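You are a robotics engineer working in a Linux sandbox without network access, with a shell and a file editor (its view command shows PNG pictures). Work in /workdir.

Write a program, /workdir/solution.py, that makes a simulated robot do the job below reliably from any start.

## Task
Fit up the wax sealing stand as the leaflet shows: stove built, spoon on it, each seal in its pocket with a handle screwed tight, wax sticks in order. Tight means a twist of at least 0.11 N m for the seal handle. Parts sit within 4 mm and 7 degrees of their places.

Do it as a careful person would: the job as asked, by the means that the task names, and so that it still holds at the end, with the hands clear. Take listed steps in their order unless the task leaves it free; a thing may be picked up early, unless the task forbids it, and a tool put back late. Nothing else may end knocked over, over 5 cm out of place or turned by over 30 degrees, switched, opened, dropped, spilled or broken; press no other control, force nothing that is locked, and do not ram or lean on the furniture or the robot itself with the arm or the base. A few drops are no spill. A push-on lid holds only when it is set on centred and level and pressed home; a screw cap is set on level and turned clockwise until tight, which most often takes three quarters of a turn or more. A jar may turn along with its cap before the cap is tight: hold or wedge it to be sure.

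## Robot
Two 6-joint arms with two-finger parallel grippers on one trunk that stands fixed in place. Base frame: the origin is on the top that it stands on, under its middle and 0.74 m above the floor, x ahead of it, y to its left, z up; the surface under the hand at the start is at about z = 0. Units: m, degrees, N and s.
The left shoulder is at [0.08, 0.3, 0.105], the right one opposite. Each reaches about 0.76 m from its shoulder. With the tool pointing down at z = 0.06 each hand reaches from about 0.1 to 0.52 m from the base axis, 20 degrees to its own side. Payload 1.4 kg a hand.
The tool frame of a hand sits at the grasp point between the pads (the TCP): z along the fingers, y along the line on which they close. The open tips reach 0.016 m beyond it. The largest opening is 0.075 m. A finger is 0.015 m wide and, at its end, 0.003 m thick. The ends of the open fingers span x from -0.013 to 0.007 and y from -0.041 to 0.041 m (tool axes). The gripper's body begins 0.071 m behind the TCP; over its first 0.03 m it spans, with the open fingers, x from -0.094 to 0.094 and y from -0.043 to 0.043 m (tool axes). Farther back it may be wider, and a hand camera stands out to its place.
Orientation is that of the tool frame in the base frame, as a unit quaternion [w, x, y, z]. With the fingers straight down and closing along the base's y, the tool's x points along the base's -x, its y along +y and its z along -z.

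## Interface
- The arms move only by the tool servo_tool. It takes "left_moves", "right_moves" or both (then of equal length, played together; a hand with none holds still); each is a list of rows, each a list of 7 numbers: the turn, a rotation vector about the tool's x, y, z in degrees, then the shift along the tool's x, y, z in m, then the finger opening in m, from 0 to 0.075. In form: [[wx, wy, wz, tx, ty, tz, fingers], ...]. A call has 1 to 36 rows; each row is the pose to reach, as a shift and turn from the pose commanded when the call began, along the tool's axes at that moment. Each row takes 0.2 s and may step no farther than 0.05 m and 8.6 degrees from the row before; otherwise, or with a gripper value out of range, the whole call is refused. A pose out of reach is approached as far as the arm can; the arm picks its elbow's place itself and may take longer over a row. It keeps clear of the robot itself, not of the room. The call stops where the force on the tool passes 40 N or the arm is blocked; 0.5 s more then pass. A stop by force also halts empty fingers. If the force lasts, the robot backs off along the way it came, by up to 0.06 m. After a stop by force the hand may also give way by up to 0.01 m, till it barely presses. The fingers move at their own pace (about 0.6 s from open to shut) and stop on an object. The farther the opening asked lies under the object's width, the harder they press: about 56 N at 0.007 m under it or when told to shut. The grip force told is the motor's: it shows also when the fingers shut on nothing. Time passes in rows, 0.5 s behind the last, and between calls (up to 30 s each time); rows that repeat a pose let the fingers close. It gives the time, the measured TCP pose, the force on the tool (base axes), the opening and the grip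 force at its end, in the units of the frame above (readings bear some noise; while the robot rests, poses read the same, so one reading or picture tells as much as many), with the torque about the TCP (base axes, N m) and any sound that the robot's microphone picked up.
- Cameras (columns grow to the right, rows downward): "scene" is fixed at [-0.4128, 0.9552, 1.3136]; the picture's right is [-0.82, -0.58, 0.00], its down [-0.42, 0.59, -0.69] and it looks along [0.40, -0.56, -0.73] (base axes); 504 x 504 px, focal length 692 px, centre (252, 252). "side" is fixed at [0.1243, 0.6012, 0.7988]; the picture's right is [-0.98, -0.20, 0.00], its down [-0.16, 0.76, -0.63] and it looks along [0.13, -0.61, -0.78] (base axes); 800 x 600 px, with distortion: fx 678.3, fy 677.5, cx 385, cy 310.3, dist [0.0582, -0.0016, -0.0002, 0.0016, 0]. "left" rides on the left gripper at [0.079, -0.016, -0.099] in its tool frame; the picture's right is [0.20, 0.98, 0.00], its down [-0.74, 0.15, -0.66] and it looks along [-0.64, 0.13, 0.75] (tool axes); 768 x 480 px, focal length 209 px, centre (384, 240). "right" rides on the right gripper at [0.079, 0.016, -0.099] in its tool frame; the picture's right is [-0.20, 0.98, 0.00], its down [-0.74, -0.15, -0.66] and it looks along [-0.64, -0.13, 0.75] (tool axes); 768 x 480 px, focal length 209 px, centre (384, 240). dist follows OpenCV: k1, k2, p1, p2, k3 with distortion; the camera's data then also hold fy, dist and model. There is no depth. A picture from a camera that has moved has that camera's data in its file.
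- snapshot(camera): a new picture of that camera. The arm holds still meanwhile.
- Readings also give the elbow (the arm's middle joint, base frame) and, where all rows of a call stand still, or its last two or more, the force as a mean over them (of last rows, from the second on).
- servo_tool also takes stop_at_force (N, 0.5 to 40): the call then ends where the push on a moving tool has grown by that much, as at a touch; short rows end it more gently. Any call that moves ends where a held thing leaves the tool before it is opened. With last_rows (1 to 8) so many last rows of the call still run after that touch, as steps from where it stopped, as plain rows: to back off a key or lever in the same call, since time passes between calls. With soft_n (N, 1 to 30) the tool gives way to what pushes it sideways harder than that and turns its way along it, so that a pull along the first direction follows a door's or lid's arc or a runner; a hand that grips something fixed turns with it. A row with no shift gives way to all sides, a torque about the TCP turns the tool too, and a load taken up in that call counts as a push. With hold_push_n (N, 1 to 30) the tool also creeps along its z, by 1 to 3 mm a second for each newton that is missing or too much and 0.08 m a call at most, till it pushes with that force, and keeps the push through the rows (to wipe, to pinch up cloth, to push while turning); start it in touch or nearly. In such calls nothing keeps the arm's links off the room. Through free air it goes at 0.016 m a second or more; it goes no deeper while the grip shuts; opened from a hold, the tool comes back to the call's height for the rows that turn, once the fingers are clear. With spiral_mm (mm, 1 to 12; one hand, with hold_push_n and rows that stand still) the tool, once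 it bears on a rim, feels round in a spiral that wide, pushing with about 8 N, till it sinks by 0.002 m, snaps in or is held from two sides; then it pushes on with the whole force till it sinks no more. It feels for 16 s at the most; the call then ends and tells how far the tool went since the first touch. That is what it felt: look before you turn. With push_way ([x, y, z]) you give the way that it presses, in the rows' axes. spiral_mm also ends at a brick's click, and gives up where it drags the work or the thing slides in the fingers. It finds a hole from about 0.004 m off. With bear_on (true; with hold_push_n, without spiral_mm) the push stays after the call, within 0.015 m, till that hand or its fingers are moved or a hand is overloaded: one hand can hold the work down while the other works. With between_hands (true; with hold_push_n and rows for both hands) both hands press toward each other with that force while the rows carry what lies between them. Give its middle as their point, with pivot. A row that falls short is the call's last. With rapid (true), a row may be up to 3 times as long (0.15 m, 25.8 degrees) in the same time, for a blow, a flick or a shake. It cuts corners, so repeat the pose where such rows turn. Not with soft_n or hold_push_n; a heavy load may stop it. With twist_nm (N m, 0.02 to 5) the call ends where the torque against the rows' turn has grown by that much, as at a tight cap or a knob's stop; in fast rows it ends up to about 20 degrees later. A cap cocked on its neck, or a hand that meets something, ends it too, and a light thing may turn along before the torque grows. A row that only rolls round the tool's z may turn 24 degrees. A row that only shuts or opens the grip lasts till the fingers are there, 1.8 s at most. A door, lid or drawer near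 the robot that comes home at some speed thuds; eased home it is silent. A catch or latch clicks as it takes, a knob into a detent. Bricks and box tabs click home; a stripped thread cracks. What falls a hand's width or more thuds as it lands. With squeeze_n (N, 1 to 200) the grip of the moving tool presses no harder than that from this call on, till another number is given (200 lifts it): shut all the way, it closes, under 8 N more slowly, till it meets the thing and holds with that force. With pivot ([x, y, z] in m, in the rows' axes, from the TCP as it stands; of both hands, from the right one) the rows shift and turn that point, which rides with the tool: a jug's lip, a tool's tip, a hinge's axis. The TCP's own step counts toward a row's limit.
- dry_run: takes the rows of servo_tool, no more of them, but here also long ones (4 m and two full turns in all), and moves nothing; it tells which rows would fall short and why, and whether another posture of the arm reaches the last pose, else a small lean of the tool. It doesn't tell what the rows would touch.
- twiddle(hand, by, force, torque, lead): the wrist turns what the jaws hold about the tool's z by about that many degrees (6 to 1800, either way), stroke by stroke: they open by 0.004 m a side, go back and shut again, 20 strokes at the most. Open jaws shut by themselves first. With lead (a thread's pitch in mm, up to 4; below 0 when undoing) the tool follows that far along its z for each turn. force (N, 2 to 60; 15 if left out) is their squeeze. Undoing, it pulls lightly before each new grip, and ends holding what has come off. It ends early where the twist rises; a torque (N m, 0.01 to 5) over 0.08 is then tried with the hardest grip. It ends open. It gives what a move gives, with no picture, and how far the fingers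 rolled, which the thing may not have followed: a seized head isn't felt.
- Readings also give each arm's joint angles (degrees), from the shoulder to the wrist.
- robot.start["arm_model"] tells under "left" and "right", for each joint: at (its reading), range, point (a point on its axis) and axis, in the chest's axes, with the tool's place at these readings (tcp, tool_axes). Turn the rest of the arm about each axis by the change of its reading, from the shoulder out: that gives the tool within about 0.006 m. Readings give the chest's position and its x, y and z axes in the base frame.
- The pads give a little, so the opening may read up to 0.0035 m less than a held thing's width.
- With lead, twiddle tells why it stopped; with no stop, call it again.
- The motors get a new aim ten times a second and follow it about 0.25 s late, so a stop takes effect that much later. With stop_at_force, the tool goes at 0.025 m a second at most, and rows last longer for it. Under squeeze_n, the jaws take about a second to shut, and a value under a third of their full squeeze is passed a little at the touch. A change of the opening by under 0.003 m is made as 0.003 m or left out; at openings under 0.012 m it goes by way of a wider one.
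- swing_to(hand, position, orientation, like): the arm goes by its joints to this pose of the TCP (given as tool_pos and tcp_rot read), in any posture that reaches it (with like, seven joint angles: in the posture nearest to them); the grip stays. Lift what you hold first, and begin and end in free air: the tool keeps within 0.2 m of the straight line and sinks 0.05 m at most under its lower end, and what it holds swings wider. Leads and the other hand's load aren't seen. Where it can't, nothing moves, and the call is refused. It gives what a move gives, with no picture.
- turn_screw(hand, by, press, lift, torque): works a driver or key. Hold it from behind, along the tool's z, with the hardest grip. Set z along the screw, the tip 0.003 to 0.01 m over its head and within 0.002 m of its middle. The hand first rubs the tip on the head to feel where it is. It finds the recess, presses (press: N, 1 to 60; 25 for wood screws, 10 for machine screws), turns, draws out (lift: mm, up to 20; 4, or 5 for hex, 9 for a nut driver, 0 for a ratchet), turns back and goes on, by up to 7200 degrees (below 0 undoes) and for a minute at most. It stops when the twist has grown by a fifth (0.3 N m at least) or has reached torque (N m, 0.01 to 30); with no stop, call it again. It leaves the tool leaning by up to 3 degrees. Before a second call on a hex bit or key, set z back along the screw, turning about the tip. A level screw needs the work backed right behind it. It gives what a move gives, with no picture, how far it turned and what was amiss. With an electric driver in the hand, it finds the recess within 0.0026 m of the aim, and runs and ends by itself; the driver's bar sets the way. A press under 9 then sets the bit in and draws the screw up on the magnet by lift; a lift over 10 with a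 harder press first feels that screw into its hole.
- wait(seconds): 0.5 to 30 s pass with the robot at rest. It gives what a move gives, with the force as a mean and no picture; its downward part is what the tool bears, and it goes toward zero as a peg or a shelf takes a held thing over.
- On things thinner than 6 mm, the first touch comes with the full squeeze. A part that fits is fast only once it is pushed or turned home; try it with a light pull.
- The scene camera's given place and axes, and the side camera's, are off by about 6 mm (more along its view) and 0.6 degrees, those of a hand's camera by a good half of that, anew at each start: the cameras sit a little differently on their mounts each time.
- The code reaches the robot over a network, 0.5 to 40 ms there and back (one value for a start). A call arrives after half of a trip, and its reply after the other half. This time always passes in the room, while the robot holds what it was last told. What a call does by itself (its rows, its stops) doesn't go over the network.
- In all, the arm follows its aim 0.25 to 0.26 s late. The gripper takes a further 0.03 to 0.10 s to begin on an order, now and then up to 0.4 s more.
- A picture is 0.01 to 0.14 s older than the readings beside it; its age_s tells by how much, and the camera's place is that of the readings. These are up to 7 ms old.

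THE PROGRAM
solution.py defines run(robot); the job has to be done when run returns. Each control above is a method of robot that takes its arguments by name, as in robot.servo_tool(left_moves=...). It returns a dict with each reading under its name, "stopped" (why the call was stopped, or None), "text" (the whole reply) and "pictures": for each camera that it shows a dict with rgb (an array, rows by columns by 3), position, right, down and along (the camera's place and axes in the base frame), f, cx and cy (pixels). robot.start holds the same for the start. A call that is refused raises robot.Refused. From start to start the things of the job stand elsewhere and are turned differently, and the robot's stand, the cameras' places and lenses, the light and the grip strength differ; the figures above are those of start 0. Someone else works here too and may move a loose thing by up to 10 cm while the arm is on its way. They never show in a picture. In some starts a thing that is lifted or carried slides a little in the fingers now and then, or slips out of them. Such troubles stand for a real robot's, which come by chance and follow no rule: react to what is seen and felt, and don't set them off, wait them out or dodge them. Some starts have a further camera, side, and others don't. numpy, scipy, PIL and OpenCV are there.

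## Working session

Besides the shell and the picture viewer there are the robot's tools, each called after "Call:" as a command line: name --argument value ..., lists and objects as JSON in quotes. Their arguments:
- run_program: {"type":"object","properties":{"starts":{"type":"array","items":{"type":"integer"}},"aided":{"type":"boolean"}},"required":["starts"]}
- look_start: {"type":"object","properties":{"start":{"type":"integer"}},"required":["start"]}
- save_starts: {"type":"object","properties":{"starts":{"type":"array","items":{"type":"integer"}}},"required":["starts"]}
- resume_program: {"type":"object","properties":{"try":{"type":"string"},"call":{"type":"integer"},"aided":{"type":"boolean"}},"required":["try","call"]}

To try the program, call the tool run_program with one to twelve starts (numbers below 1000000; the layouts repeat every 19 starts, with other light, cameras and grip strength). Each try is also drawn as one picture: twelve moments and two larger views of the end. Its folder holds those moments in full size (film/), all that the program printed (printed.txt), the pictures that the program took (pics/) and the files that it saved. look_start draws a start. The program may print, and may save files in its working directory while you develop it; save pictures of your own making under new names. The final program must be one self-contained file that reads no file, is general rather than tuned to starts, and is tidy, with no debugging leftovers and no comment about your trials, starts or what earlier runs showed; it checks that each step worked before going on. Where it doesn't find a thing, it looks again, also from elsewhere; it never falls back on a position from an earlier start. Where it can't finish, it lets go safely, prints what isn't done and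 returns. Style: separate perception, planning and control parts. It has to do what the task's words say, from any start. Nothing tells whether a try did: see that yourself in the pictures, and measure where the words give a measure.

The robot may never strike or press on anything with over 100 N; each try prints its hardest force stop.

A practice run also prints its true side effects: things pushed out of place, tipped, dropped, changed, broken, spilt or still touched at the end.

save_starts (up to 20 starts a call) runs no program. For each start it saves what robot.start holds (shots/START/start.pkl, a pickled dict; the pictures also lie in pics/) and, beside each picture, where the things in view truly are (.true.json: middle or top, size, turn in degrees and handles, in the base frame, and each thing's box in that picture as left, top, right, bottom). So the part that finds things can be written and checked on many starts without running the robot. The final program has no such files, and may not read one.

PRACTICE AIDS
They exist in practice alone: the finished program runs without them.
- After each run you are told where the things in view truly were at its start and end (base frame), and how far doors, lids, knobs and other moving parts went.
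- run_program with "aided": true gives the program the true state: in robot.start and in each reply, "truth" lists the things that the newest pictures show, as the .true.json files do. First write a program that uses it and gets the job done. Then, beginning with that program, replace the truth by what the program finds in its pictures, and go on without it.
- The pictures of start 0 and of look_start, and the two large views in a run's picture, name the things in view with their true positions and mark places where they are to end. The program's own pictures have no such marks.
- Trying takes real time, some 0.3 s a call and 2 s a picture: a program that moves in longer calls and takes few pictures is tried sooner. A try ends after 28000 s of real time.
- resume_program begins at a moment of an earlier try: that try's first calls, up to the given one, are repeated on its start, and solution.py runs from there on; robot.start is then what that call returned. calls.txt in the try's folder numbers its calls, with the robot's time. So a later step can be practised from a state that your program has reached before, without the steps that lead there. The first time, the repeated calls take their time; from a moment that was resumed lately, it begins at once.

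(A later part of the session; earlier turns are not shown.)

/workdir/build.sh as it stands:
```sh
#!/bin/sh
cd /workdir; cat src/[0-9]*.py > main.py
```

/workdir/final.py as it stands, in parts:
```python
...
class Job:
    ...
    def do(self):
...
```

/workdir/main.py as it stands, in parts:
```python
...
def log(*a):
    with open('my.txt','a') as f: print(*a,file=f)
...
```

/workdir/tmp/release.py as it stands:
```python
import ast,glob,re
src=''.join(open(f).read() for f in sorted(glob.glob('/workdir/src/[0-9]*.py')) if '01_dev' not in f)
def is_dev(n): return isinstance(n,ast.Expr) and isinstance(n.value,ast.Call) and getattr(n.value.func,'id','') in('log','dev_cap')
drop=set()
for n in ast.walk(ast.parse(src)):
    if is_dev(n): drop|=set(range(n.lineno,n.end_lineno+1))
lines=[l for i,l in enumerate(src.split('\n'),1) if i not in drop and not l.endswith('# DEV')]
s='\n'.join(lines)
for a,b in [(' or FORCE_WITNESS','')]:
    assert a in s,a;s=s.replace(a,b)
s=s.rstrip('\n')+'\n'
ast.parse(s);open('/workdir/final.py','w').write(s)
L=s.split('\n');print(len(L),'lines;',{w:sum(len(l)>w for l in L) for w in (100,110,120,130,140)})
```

```bash
cd /workdir && cat src/40_kin.py src/45_plan.py
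```

```text
# ======================================================================================================== planning

class Kinematics:
    """One arm's joints as the robot reads them. Joint vectors hold the six moving joints, in radians."""

    MOVING = [0, 1, 3, 4, 5, 6]
    UPRIGHT = rad([0, 0, 90, 90, 90, 0])

    def __init__(self, model, chest):
        self.limits = rad(model['range'])[self.MOVING].T
        self.rest = rad(model['at'])[self.MOVING]
        self.points = np.array(model['point'])[self.MOVING] + chest
        self.axes = unit(np.array(model['axis'])[self.MOVING])
        self.tool = frame(np.add(model['tcp'], chest), rot(rotvec(np.transpose(model['tool_axes']))))
        tool, points, axes = self.forward(self.UPRIGHT)
        self.base, self.shoulder = points[0, :2], np.array([points[1, 0] - points[0, 0], points[1, 2]])
        self.signs = np.round([axes[0, 2], axes[4, 0], axes[5, 2]])
        forearm = points[3] - points[2]
        self.upper, self.fore = np.linalg.norm(points[2] - points[1]), np.linalg.norm(forearm)
        self.bend = np.arctan2(forearm[2], forearm[0])
        self.limits[0, 2] = max(self.limits[0, 2], self.bend + rad(10))
        self.neck = points[3, 2] - points[4, 2]
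        self.wrist = carry(inv(tool), [points[5, 0], points[5, 1], points[4, 2]])
        outward = np.sign(self.base[1]) * rad(15)
        self.parked = self.inverse(tool_pose(np.r_[self.base, 0.2] + 0.23 * spin(Z, outward) @ X, outward, rad(25)))[0]
        self.other = []  # the other arm's capsules
        self.shunned, self.dislikes = np.zeros((0, 6)), np.zeros(0)  # postures that have led to trouble

    def forward(self, joints):
        """The tool's pose, and a point on and the direction of each joint's axis."""
        moved, points, axes = np.eye(4), [], []
        for point, axis, angle in zip(self.points, self.axes, (joints - self.rest).T):
            moved = moved @ frame(point, spin(axis, angle)) @ frame(-point)
            points.append(carry(moved, point))
            axes.append(moved[..., :3, :3] @ axis)
        return moved @ self.tool, np.array(points), np.array(axes)

    def inverse(self, poses):
        """Joint vectors for tool poses (NaN beyond reach), and the frames of the wrist's middle link."""
        wrist = poses[..., :3, :3] @ self.wrist + poses[..., :3, 3]
        azimuth = heading(wrist[..., :2] - self.base)
        local = spin(Z, -azimuth) @ poses[..., :3, :3]
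        pitch = np.arctan2(local[..., 0, 2], -local[..., 2, 2])
        lean = np.arcsin(np.clip(local[..., 1, 2], -1, 1))
        roll = heading((spin(X, -lean) @ spin(Y, pitch) @ local)[..., :, 0] * -1)
        out = np.linalg.norm(wrist[..., :2] - self.base, axis=-1) - self.neck * np.sin(pitch) - self.shoulder[0]
        up = wrist[..., 2] + self.neck * np.cos(pitch) - self.shoulder[1]
        shoulder, elbow = self.folded(out, up)
        joints = np.stack([self.signs[0] * azimuth, shoulder, elbow, np.pi - pitch - shoulder - elbow,
                           np.pi / 2 + self.signs[1] * lean, self.signs[2] * roll], -1)
        return joints, frame(wrist, spin(Z, azimuth) @ spin(Y, -pitch))

    def folded(self, out, up):
        """The shoulder and elbow angles that bring the forearm's end so far out and up from the shoulder."""
        with np.errstate(invalid='ignore'):
            elbow = np.arccos((out ** 2 + up ** 2 - self.upper ** 2 - self.fore ** 2) / (2 * self.upper * self.fore))
        shoulder = np.arctan2(out, up) - np.arctan2(self.fore * np.sin(elbow), self.upper + self.fore * np.cos(elbow))
        return shoulder, elbow + self.bend

    def lifted(self, joints, rise, pull):
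        """The posture with the wrist higher and nearer, and with the hand pitched alike as far as it can be."""
        angles = np.array([joints[1], joints[1] + joints[2] - self.bend])
        out, up = np.array([np.sin(angles), np.cos(angles)]) @ [self.upper, self.fore] + [-pull, rise]
        longest = max(0.97 * (self.upper + self.fore), np.hypot(out + pull, up - rise))
        shoulder, elbow = self.folded(min(out, np.sqrt(longest ** 2 - up ** 2)), up)
        wrist = min(joints[1:4].sum() - shoulder - elbow, max(joints[3], self.limits[1, 3] - rad(4)))
        return np.r_[joints[0], shoulder, elbow, wrist, joints[4:]]

    def room(self, joints):
        """How far the joint nearest to a limit is from it; negative out of reach."""
        return np.nan_to_num(np.minimum(joints - self.limits[0], self.limits[1] - joints).min(-1), nan=-1.0)

    def capsules(self, joints):
        """The arm's links and hand, each as two ends and a radius."""
        tool, points, _ = self.forward(joints)
        hand = carry(tool, [(-0.085, 0, -0.085), (0.088, 0, -0.107), (-0.043, 0, -0.1), (0, 0, 0)])
        return [(*points[1:3], 0.05), (*points[2:4], 0.05), (points[3], hand[2], 0.06),
                (*hand[:2], 0.08), (*hand[2:], 0.06)]

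    def elbow_room(self, joints):
        """How far the arm keeps off its own base and upper arm, the mast and the other arm."""
        tools, points, _ = self.forward(joints)
        posts = [(0 * Z, 0.06 * Z, 0.055), (0 * Z, Z, 0.04)] + self.other
        hand, radii = carry(tools, HAND_BALLS[:, :3]), HAND_BALLS[:, 3]
        own = [(np.r_[self.base, 0], np.r_[self.base, 0.07], 0.062),
               (points[1, ..., None, :], points[2, ..., None, :], 0.042)]
        rooms = [(off_line(hand, start, end) - radius - radii).min(-1) for start, end, radius in own + posts]
        forearm = np.linspace(points[2], points[3], 5)
        rooms += [off_line(forearm, start, end).min(0) - radius - 0.035 for start, end, radius in posts]
        return np.min(rooms, 0)

    def crowding(self, joints):
        """The cost of coming near the robot's own body, or near shunned postures."""
        distances = np.linalg.norm((joints[..., None, :] - self.shunned) / rad([8, 8, 4, 8, 8, 20]), axis=-1)
        nearness = np.clip(1 - self.elbow_room(joints) / 0.025, 0, None)
        return 1.5 * nearness ** 2 + np.exp(-distances ** 2) @ self.dislikes

    def shun(self, joints, dislike):
        self.shunned, self.dislikes = np.vstack([self.shunned, joints]), np.append(self.dislikes, dislike)

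    def strain(self, joints):
        """How awkward a posture is: near its limits, crowded, stretched out, or with the wrist bent."""
        near = np.clip(1 - np.minimum(joints - self.limits[0], self.limits[1] - joints) / rad(20), 0, 1)
        pitch = np.pi - joints[..., 1:4].sum(-1)
        return (np.sum(near ** 2, -1) + 0.5 * np.cos(joints[..., 2] / 2) ** 2 + 0.5 * (pitch - rad(15)) ** 2
                + 0.5 * (joints[..., 4] - np.pi / 2) ** 2 + 0.05 * joints[..., 5] ** 2 + self.crowding(joints))

    def loads(self, joints):
        """The torques that the arm's own weight puts on its joints."""
        _, shoulder, elbow, wrist, lean, _ = np.moveaxis(joints, -1, 0)
        hand = 1.4 * np.sin(shoulder + elbow + wrist)
        forearm = hand + 19 * self.fore * np.sin(shoulder + elbow - self.bend)
        upper = forearm + 31 * self.upper * np.sin(shoulder)
        return np.stack([0 * hand, upper, forearm, hand, 0.4 * np.cos(lean), 0 * hand], -1)


class Calibration:
    """A Kalman filter on how the tool's true pose in the cell follows from an arm's joint readings."""

    BASE, OFFSETS, TOOL, SAG, LOCAL = (slice(i, i + 6) for i in range(0, 30, 6))
    SPREAD = np.r_[0.08, 0.1, 0.005, rad([0.5, 1, 0.5]), rad([1, 1, 1, 1.5, 2, 3]), [0.0015] * 3, rad([0.5] * 3),
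                   rad([0, 0.05, 0.1, 0.3, 0.8, 0]), [0.0007] * 3, rad([0.17] * 3)]
    PLAY = rad([0.17, 0.03, 0.03, 0.06, 0.12, 0.11])
    SIGHT = np.diag(np.r_[[0.0002] * 3, rad([0.05] * 3)] ** 2)

    def __init__(self, kinematics, stand):
        self.kinematics = kinematics
        self.state, self.covariance = np.zeros(30), np.diag(self.SPREAD ** 2)
        self.state[:2], self.state[self.SAG][3] = kinematics.base - stand, rad(0.5)

    def ends(self, state):
        """The frames before the first joint and behind the last."""
        base = nudged(np.eye(4), state[self.BASE]) @ frame(np.r_[-self.kinematics.base, 0])
        return base, nudged(np.eye(4), state[self.TOOL])

    def predict(self, joints, slack, state=None):
        state = self.state if state is None else state
        joints = joints + state[self.OFFSETS] + state[self.SAG] * self.kinematics.loads(joints) - self.PLAY * slack
        base, tool = self.ends(state)
        return nudged(base @ self.kinematics.forward(joints)[0] @ tool, state[self.LOCAL])

    def joints_for(self, poses):
        """The readings at which the tool has these poses, play aside, and the wrist link's frames."""
        base, tool = self.ends(self.state)
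        local = self.state[self.LOCAL]
        poses = frame(poses[..., :3, 3] - local[:3], rot(-local[3:]) @ poses[..., :3, :3])
        joints, links = self.kinematics.inverse(inv(base) @ poses @ inv(tool))
        joints = joints - self.state[self.OFFSETS]
        return joints - self.state[self.SAG] * self.kinematics.loads(joints), base @ links

    def travel(self, change):
        """What holds only near the last picture fades as the joints move."""
        fade = np.ones(30)
        fade[self.LOCAL] = np.exp(-np.linalg.norm(change) / rad(40) - 0.05)
        self.state = self.state * fade
        self.covariance = self.covariance * np.outer(fade, fade) + np.diag((1 - fade ** 2) * self.SPREAD ** 2)

    def doubt_base(self, shift):
        """Allow that the board, which carries the cell frame, has been shoved."""
        self.covariance[[0, 1, 5], [0, 1, 5]] += np.square([shift, shift, shift / 0.4])

    def expect(self, joints, slack, mount):
        """The camera's expected pose, how it depends on the state, and its covariance."""
        camera = self.predict(joints, slack) @ mount
        slopes = np.array([gap(self.predict(joints, slack, self.state + step) @ mount, camera)
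                           for step in 1e-5 * np.eye(30)]).T / 1e-5
        return camera, slopes, slopes @ self.covariance @ slopes.T + self.SIGHT

    def learn(self, slopes, covariance, step, information):
        """Take in a picture that moved the camera's expected pose by step, given this information on it."""
        gain = self.covariance @ slopes.T @ np.linalg.inv(covariance)
        left = np.linalg.inv(np.linalg.inv(covariance) + information)
        self.state = self.state + gain @ step
        self.covariance = self.covariance - gain @ (covariance - left) @ gain.T


class Relief:
    """The height of everything over the table, widened by a series of margins."""

    CORNER, SIZE = np.array([-0.6, -0.7]), np.array([1000, 1400])  # a pixel is a millimetre
    MARGINS = np.array([0, 1, 2, 3, 4, 6, 9, 13, 20])

    def __init__(self, bodies):
        pieces = [carry(pose, solid.rings[k:k + 2].reshape(-1, 3)) for shape, pose in bodies
                  for solid in shape.solids for k in range(len(solid.rings) - 1)]
        heights = np.zeros(self.SIZE, np.float32)
        for piece in sorted(pieces, key=lambda piece: piece[:, 2].max()):
            hull = cv2.convexHull((16000 * (piece[:, :2] - self.CORNER)[:, ::-1]).astype(np.int32))
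            cv2.fillConvexPoly(heights, hull, float(piece[:, 2].max()), shift=4)
        layers = []
        for margin in range(self.MARGINS[-1] + 1):
            if margin in self.MARGINS:
                layers.append(heights)
            brush = cv2.getStructuringElement(cv2.MORPH_RECT if margin % 2 else cv2.MORPH_CROSS, (3, 3))
            heights = cv2.dilate(heights, brush)
        self.layers = np.stack(layers, -1)

    def clearance(self, points, drop=0.0):
        """How far each set of points, lowered by drop, is sideways from whatever is higher; negative inside things."""
        index = np.clip((1000 * (points[..., :2] - self.CORNER)).round().astype(int), 0, self.SIZE - 1)
        free = self.layers[index[..., 0], index[..., 1]] <= points[..., 2:] - drop
        return 1e-3 * np.r_[-1, self.MARGINS][free.all(-2).sum(-1)]

    def tightness(self, tools, links, openings, drop=0.0, wanted=0.0):
        """How hemmed in the hand is: 0 with room to spare, 1 in touch."""
        fingers = np.concatenate([on_finger(FINGER, side, 0) + side * np.multiply.outer(openings, Y / 2)[..., None, :]
                                  for side in (-1, 1)], -2)
        fingers = carry(tools, fingers)
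        tips = np.tile(FINGER[:, 2] > -0.005, 2)
        groups = [(fingers[:, tips], -0.0005, 0.006), (fingers[:, ~tips], 0.0, 0.009),
                  (carry(tools, HAND), 0.006, 0.02), (carry(links, WRIST), 0.01, 0.02)]
        grazing = 0.4 * (self.clearance(fingers[:, tips], drop + 0.003) < 0)
        return np.max([grazing] + [1 - self.clearance(points, low + drop) / max(room, wanted)
                                   for points, low, room in groups], 0)


def backed(tools, distance):
    """Tool poses drawn back upward, in the plane of the pads."""
    closing = tools[..., :3, 1]
    return shifted(tools, distance * unit(Z - closing * closing[..., 2:]))


def rate(arm, tools, openings, relief, drop=0.0):
    """The cost of each tool pose for an arm; infinite where it is out of reach or too tight."""
    shape, tools = tools.shape[:-2], tools.reshape(-1, 4, 4)
    openings = np.broadcast_to(openings, shape).ravel()
    joints, links = arm.calibration.joints_for(tools)
    costs = np.full(len(tools), np.inf)
    for chunk in np.array_split(np.flatnonzero(arm.kinematics.room(joints) > rad(3)), len(tools) // 500 + 1):
        tightness = relief.tightness(tools[chunk], links[chunk], openings[chunk], drop)
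        strain = arm.kinematics.strain(joints[chunk])
        costs[chunk] = np.where((tightness < 0.7) & (strain < 4), 4 * tightness ** 2 + strain, np.inf)
    return costs.reshape(shape)


def joint_steps(start, end):
    count = int(np.abs((end - start) / rad([4, 4, 4, 6, 6, 7])).max()) + 1
    return np.linspace(start, end, count + 1)[1:]


def plan_route(arm, goal, opening, relief):
    """A path of joint vectors to a goal: up, across and down, high enough to pass over everything."""
    kinematics = arm.kinematics
    lowest = carry(arm.load.pose, arm.load.part.kind.shape.corners) if arm.load else [0.016 * Z]

    def cost(start, end, crossing):
        joints = np.linspace(start, end, 2 * len(joint_steps(start, end)) + 1)
        if kinematics.room(joints).min() < min(0, kinematics.room(arm.joints)):
            return np.inf
        tools = arm.calibration.predict(joints, 0)
        links, corners = arm.calibration.joints_for(tools)[1], carry(tools, lowest)
        total = 0.015 * len(joints) + 0.3 * kinematics.crowding(joints).sum()
        for drop, wanted, weight in [(0.0, 0.006, 20), (0.02, 0.02, 2)][:1 + crossing]:
            tightness = relief.tightness(tools, links, opening, drop, wanted)
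            total += weight * np.sum(np.maximum(tightness, 1 - relief.clearance(corners, drop) / wanted) ** 4)
        far = np.linalg.norm(tools[0, :2, 3] - tools[-1, :2, 3]) > 0.03
        return total + crossing * far * 100 * np.clip(STAND_TOP + 0.01 - corners[..., 2].min(-1), 0, None).sum()

    lifts = [(0, 0)] + [(rise, pull * rise) for rise in (0.025, 0.05, 0.09, 0.14) for pull in (0, 0.6)]
    ups, downs = ([(cost(end, top, False), top) for top in (kinematics.lifted(end, *lift) for lift in lifts)
                   if np.isfinite(top).all()] for end in (arm.joints, goal))
    best, path = np.inf, None
    pairs = sorted(itertools.product(ups, downs), key=lambda pair: pair[0][0] + pair[1][0])
    for (rising, up), (sinking, down) in pairs:
        total = rising + sinking + cost(up, down, True) if rising + sinking < best else np.inf
        if total < best:
            best, path = total, np.vstack([joint_steps(arm.joints, up), joint_steps(up, down), joint_steps(down, goal)])
    if path is None:
        raise Refusal('there is no free way for the arm')
    if best > 8: log('   route cost %.1f' % best)
    return path


HOVER, FINGER_ROOM = 0.03, 0.006


@dataclass
class Plan:
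    cost: float
    arm: 'Arm'
    grasp: np.ndarray   # the tool's pose in the part
    width: float
    room: float         # beside each finger on the way in
    target: np.ndarray  # the part's pose at the end


def rate_grasps(arm, tools, widths, relief, room=FINGER_ROOM, hover=HOVER):
    """The cost of gripping or letting go at tool poses, with the way in from above."""
    above = arm.calibration.joints_for(backed(tools, hover))[0]
    usable = (arm.kinematics.room(above) > rad(2)) & (np.abs(tools[..., 2, 1]) < 0.7)
    costs = np.where(usable, 3 * tools[..., 2, 1] ** 2, np.inf)
    costs[usable] += rate(arm, tools[usable], np.broadcast_to(widths, usable.shape)[usable] + 2 * room, relief)
    costs[np.isfinite(costs)] += arm.kinematics.strain(above[np.isfinite(costs)])
    return costs


def plan_move(arms, kind, pose, targets, relief):
    """The best arm, grasp and target to take a part from its pose to one of the targets; None if there is none."""
    plans = []
    for arm, (room, cost) in itertools.product(arms, [(FINGER_ROOM, 0), (FINGER_ROOM / 2, 1.5)]):
        taking = rate_grasps(arm, pose @ kind.grasps.tools, kind.grasps.widths, relief, room) + kind.grasps.costs + cost
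        usable = taking < min([plan.cost for plan in plans], default=np.inf)
        grasps = kind.grasps[usable]
        costs = taking[usable] + rate_grasps(arm, targets[:, None] @ grasps.tools, grasps.widths, relief)
        if np.isfinite(costs).any():
            target, k = np.unravel_index(costs.argmin(), costs.shape)
            plans.append(Plan(costs.min(), arm, grasps.tools[k], grasps.widths[k], room, targets[target]))
    return min(plans, key=lambda plan: plan.cost, default=None)


def free_places(kind, rests, relief):
    """Poses on free spots of the board, for a part that rests in one of some ways."""
    spots = frame([(x, y, BOARD_TOP) for x in np.arange(-0.18, 0.07, 0.04) for y in np.arange(-0.34, 0.35, 0.04)])
    places = (spots[:, None, None] @ turns(12)[:, None] @ rests).reshape(-1, 4, 4)
    corners = carry(places, kind.shape.corners) * [1, 1, 0]
    on_board = ((corners[..., :2] < BOARD[0]) & (corners[..., :2] > BOARD[2])).all((1, 2))
    return places[on_board & (relief.clearance(corners + 0.012 * Z) >= 0.02)]


def plan_aside(arm, relief):
    """A pose near by at which the held part can be put down, resting as usual if it can."""
    kind, grasp = arm.load.part.kind, inv(arm.load.pose)
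    for rest in kind.rests:
        upward = (rest @ kind.symmetry @ grasp)[:, 2]
        places = free_places(kind, rest @ kind.symmetry[[np.argmin(np.abs(upward[:, 1]) + upward[:, 2])]], relief)
        distances = np.linalg.norm((places - arm.held)[:, :2, 3], axis=1)
        costs = rate_grasps(arm, places @ grasp, arm.opening, relief) + 3 * distances
        if np.isfinite(costs).any():
            return places[costs.argmin()]
    raise Trouble(f'there is no place to put the {kind.name} down')


def plan_staging(arms, kind, pose, targets, relief):
    """A move to a free spot on the board from which the part can go to a target, or else to such a spot;
    None if there is none."""
    for rest in kind.rests:
        spots = free_places(kind, rest, relief)
        onward, upward = np.full(len(spots), np.inf), kind.grasps[(rest @ kind.grasps.tools)[:, 2, 2] < -0.5]
        for arm in arms:
            setting = rate_grasps(arm, targets[:, None] @ upward.tools, upward.widths, relief).min(0)
            grasps, setting = upward[np.isfinite(setting)], setting[np.isfinite(setting)]
            taking = rate_grasps(arm, spots[:, None] @ grasps.tools, grasps.widths, relief)
            onward = np.minimum(onward, (taking + setting + grasps.costs).min(1, initial=np.inf))
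        places = spots[np.argsort(onward)[:np.isfinite(onward).sum()], None] @ kind.symmetry
        for count in (20, 100, 500) if len(places) else ():
            if plan := plan_move(arms, kind, pose, places[:count].reshape(-1, 4, 4), relief):
                return plan
        targets = np.concatenate([targets, *places[:500:10]])
    return None


def plan_lead(arm, seat, target, relief):
    """The direction in which the held part is best slid into its seat."""
    leads = carry(frame(rotation=(arm.scene.stand @ seat.pose)[:3, :3]), spin(Z, rad(seat.leads))[:, :, 0])
    tools = np.array([feeling_pose(target, seat, lead, 0, 0, 1) for lead in leads]) @ inv(arm.load.pose)
    costs = rate(arm, np.stack([tools, shifted(tools, 0.012 * Z)]), arm.opening, relief).sum(0)
    return leads[np.argsort(costs)[:max(1, np.isfinite(costs).sum())]]


def feeling_pose(target, seat, lead, ahead, height, lean):
    """The part's pose at the mouth of its seat: ahead along the lead, at a height, and at a share of its tilt."""
    mouth = target[:3, 3] + (seat.depth + height) * Z + ahead * lead
    return frame(mouth, rot(np.cross(Z, lead) * seat.tilt * lean) @ target[:3, :3])


def camera_stations(arm):
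    """Tool poses all over an arm's side of the table."""
    grid = itertools.product(rad(np.arange(-90, 91, 15)), np.arange(0.12, 0.45, 0.06), (0.06, 0.1, 0.15),
                             rad(np.arange(-100, 101, 25)), rad([-15, 0, 15, 30]))
    azimuths, radii, heights, rolls, pitches = np.transpose(list(grid))
    places = np.c_[arm.calibration.state[:2] + radii[:, None] * spin(Z, azimuths)[:, :2, 0], heights]
    return tool_pose(places, azimuths, pitches) @ frame(rotation=spin(Z, rolls))


def plan_side_views(arm, holder, relief):
    """Tool poses from which an arm sees the part in the holder's hand along the closing line, the best first."""
    kind = holder.load.part.kind
    tools, middle = camera_stations(arm), carry(holder.held, kind.middle / 2)
    eyes, pixels = carry(tools, arm.mount[:3, 3]), arm.blank.project(middle[None], tools @ arm.mount)[:, 0]
    balls = HAND_BALLS[HAND_BALLS[:, 3] > 0.01]
    hidden = (off_line(carry(holder.tool, balls[:, :3]), middle, eyes[:, None]) < balls[:, 3] + 0.01).any(1)
    merits = np.abs(unit(eyes - middle) @ holder.tool[:3, 1]) / np.linalg.norm(eyes - middle, axis=1)
    in_view = arm.blank.within(cv2.erode(arm.blank.free, np.ones((91, 91)), borderValue=0), pixels)
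    # Seen edge-on, a roll one way looks like a roll the other way.
    edge_on = (kind.roller is not None) & (unit(eyes - middle) @ holder.held[:3, 2] < 0.3)
    usable = (merits > 1.5) & ~hidden & ~edge_on & in_view
    tools, eyes, merits = tools[usable], eyes[usable], merits[usable]
    for shape, place in holder.scene.screens(holder.held, [holder.load.part]):
        feet = np.broadcast_to((inv(place) @ holder.held)[:3, 3], eyes.shape)
        merits[shape.crosses(feet, carry(inv(place), eyes))] /= 3
    merits -= 0.5 * rate(arm, tools, FULL_OPENING, relief, 0.025)
    merits[~(arm.kinematics.elbow_room(arm.calibration.joints_for(tools)[0]) > 0.02)] = -np.inf
    return tools[np.argsort(-merits)[:np.isfinite(merits).sum()]]


class Lookouts:
    """The tool poses from which the arms can take pictures, and which of some points each would show."""

    def __init__(self, arms, points, distance, relief):
        self.points, self.distance, columns = points, distance, []
        for arm in arms:
            tools = camera_stations(arm)
            tools = tools[(np.linalg.norm(tools[:, None, :2, 3] - points[:, :2], axis=2) < 0.15).any(1)]
            costs = rate(arm, tools, FULL_OPENING, relief, 0.025)
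            tools, costs = tools[np.isfinite(costs)], costs[np.isfinite(costs)]
            columns.append((np.full(len(tools), arm), tools, costs, arm.calibration.joints_for(tools)[0],
                            carry(tools, arm.mount[:3, 3]), arm.blank.shows(points, distance, tools @ arm.mount)))
        self.arms, self.tools, self.costs, self.joints, self.eyes, self.fresh = map(np.concatenate, zip(*columns))
        self.counts = np.zeros(len(points))

    def note(self, picture):
        """Count what a picture shows; from about the same side it need not be seen again."""
        shown = np.flatnonzero(picture.shows(self.points, self.distance))
        self.counts[shown] += 1
        apart = angle_between(self.eyes[:, None] - self.points[shown], picture.pose[:3, 3] - self.points[shown])
        self.fresh[:, shown] &= apart > rad(17)

    def next(self, arm, times, least):
        """The arm and pose that show the most of what is not yet seen so many times, for the least effort."""
        gains = self.fresh @ np.clip(times - self.counts, 0, None)
        effort = 1 + self.costs + np.where(self.arms == arm, np.abs(self.joints - arm.joints).max(1), 6)
        if gains.max(initial=0) < least:
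            return None, None
        best = np.argmax(np.where(gains >= least, gains / effort, 0))
        self.fresh[best] = False
        return self.arms[best], self.tools[best]


STROKE_STEPS = 64  # to a full turn
STROKE_ROOM = 0.01  # beside each finger on the way back


def plan_strokes(arms, axis, relief):
    """The arm and the longest clockwise arc of tool poses around a handle that stands at the pose axis."""
    best = (0, None, None)
    grasps = pinches(raised(0.055), 0.026, 0.008, 0.004, (10, 20, 30, 40))
    for arm, grasp in itertools.product(arms, grasps.tools):
        back = heading(arm.calibration.state[:2] - axis[:2, 3]) - heading(axis[:3, 0])
        tools = axis @ turns(STROKE_STEPS, back)[::-1] @ grasp
        costs = rate_grasps(arm, tools, 0.026, relief, STROKE_ROOM, 0.02)
        for first, count in itertools.product(range(STROKE_STEPS), range(7, 29)):
            arc = np.arange(first, min(first + count, STROKE_STEPS))
            merit = len(arc) - 4 * costs[arc].mean()
            if best[1] is None and np.isfinite(merit) or merit > best[0] and best[1]:
                best = (merit, arm, inv(axis) @ tools[arc])
    return best[1:]
```

```bash
cd /workdir && cat > tmp/tail.py <<'EOF'


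class Logged:
    def __init__(s, robot): s._r = robot; s.log = [('start', {}, robot.start)]; s.start = robot.start; s.Refused = robot.Refused
    def __getattr__(s, n):
        f = getattr(s._r, n)
        def g(**k):
            try: r = f(**k)
            except s.Refused as e:
                s.log.append((n, k, {'refused': str(e)})); raise
            q = dict(r)
            if 'pictures' in q: q['pictures'] = {c: {a: b for a, b in p.items() if a != 'rgb'} for c, p in r['pictures'].items()}
            s.log.append((n, k, q)); return r
        return g


def run(robot):
    import pickle
    robot = Logged(robot)
    try: Job(robot).do()
    finally: pickle.dump(robot.log, open('log.pkl', 'wb'))
EOF
./build.sh && ./py tmp/release.py && cat final.py tmp/tail.py > solution.py && ./py -c "import solution" && cp -r src tmp/src_ctx11 && cp main.py tmp/main_024.py && df -h /workdir | tail -1
```

```text
2375 lines; {100: 296, 110: 126, 120: 0, 130: 0, 140: 0}
/dev/vda        252G  8.6G   73G  11% /
```

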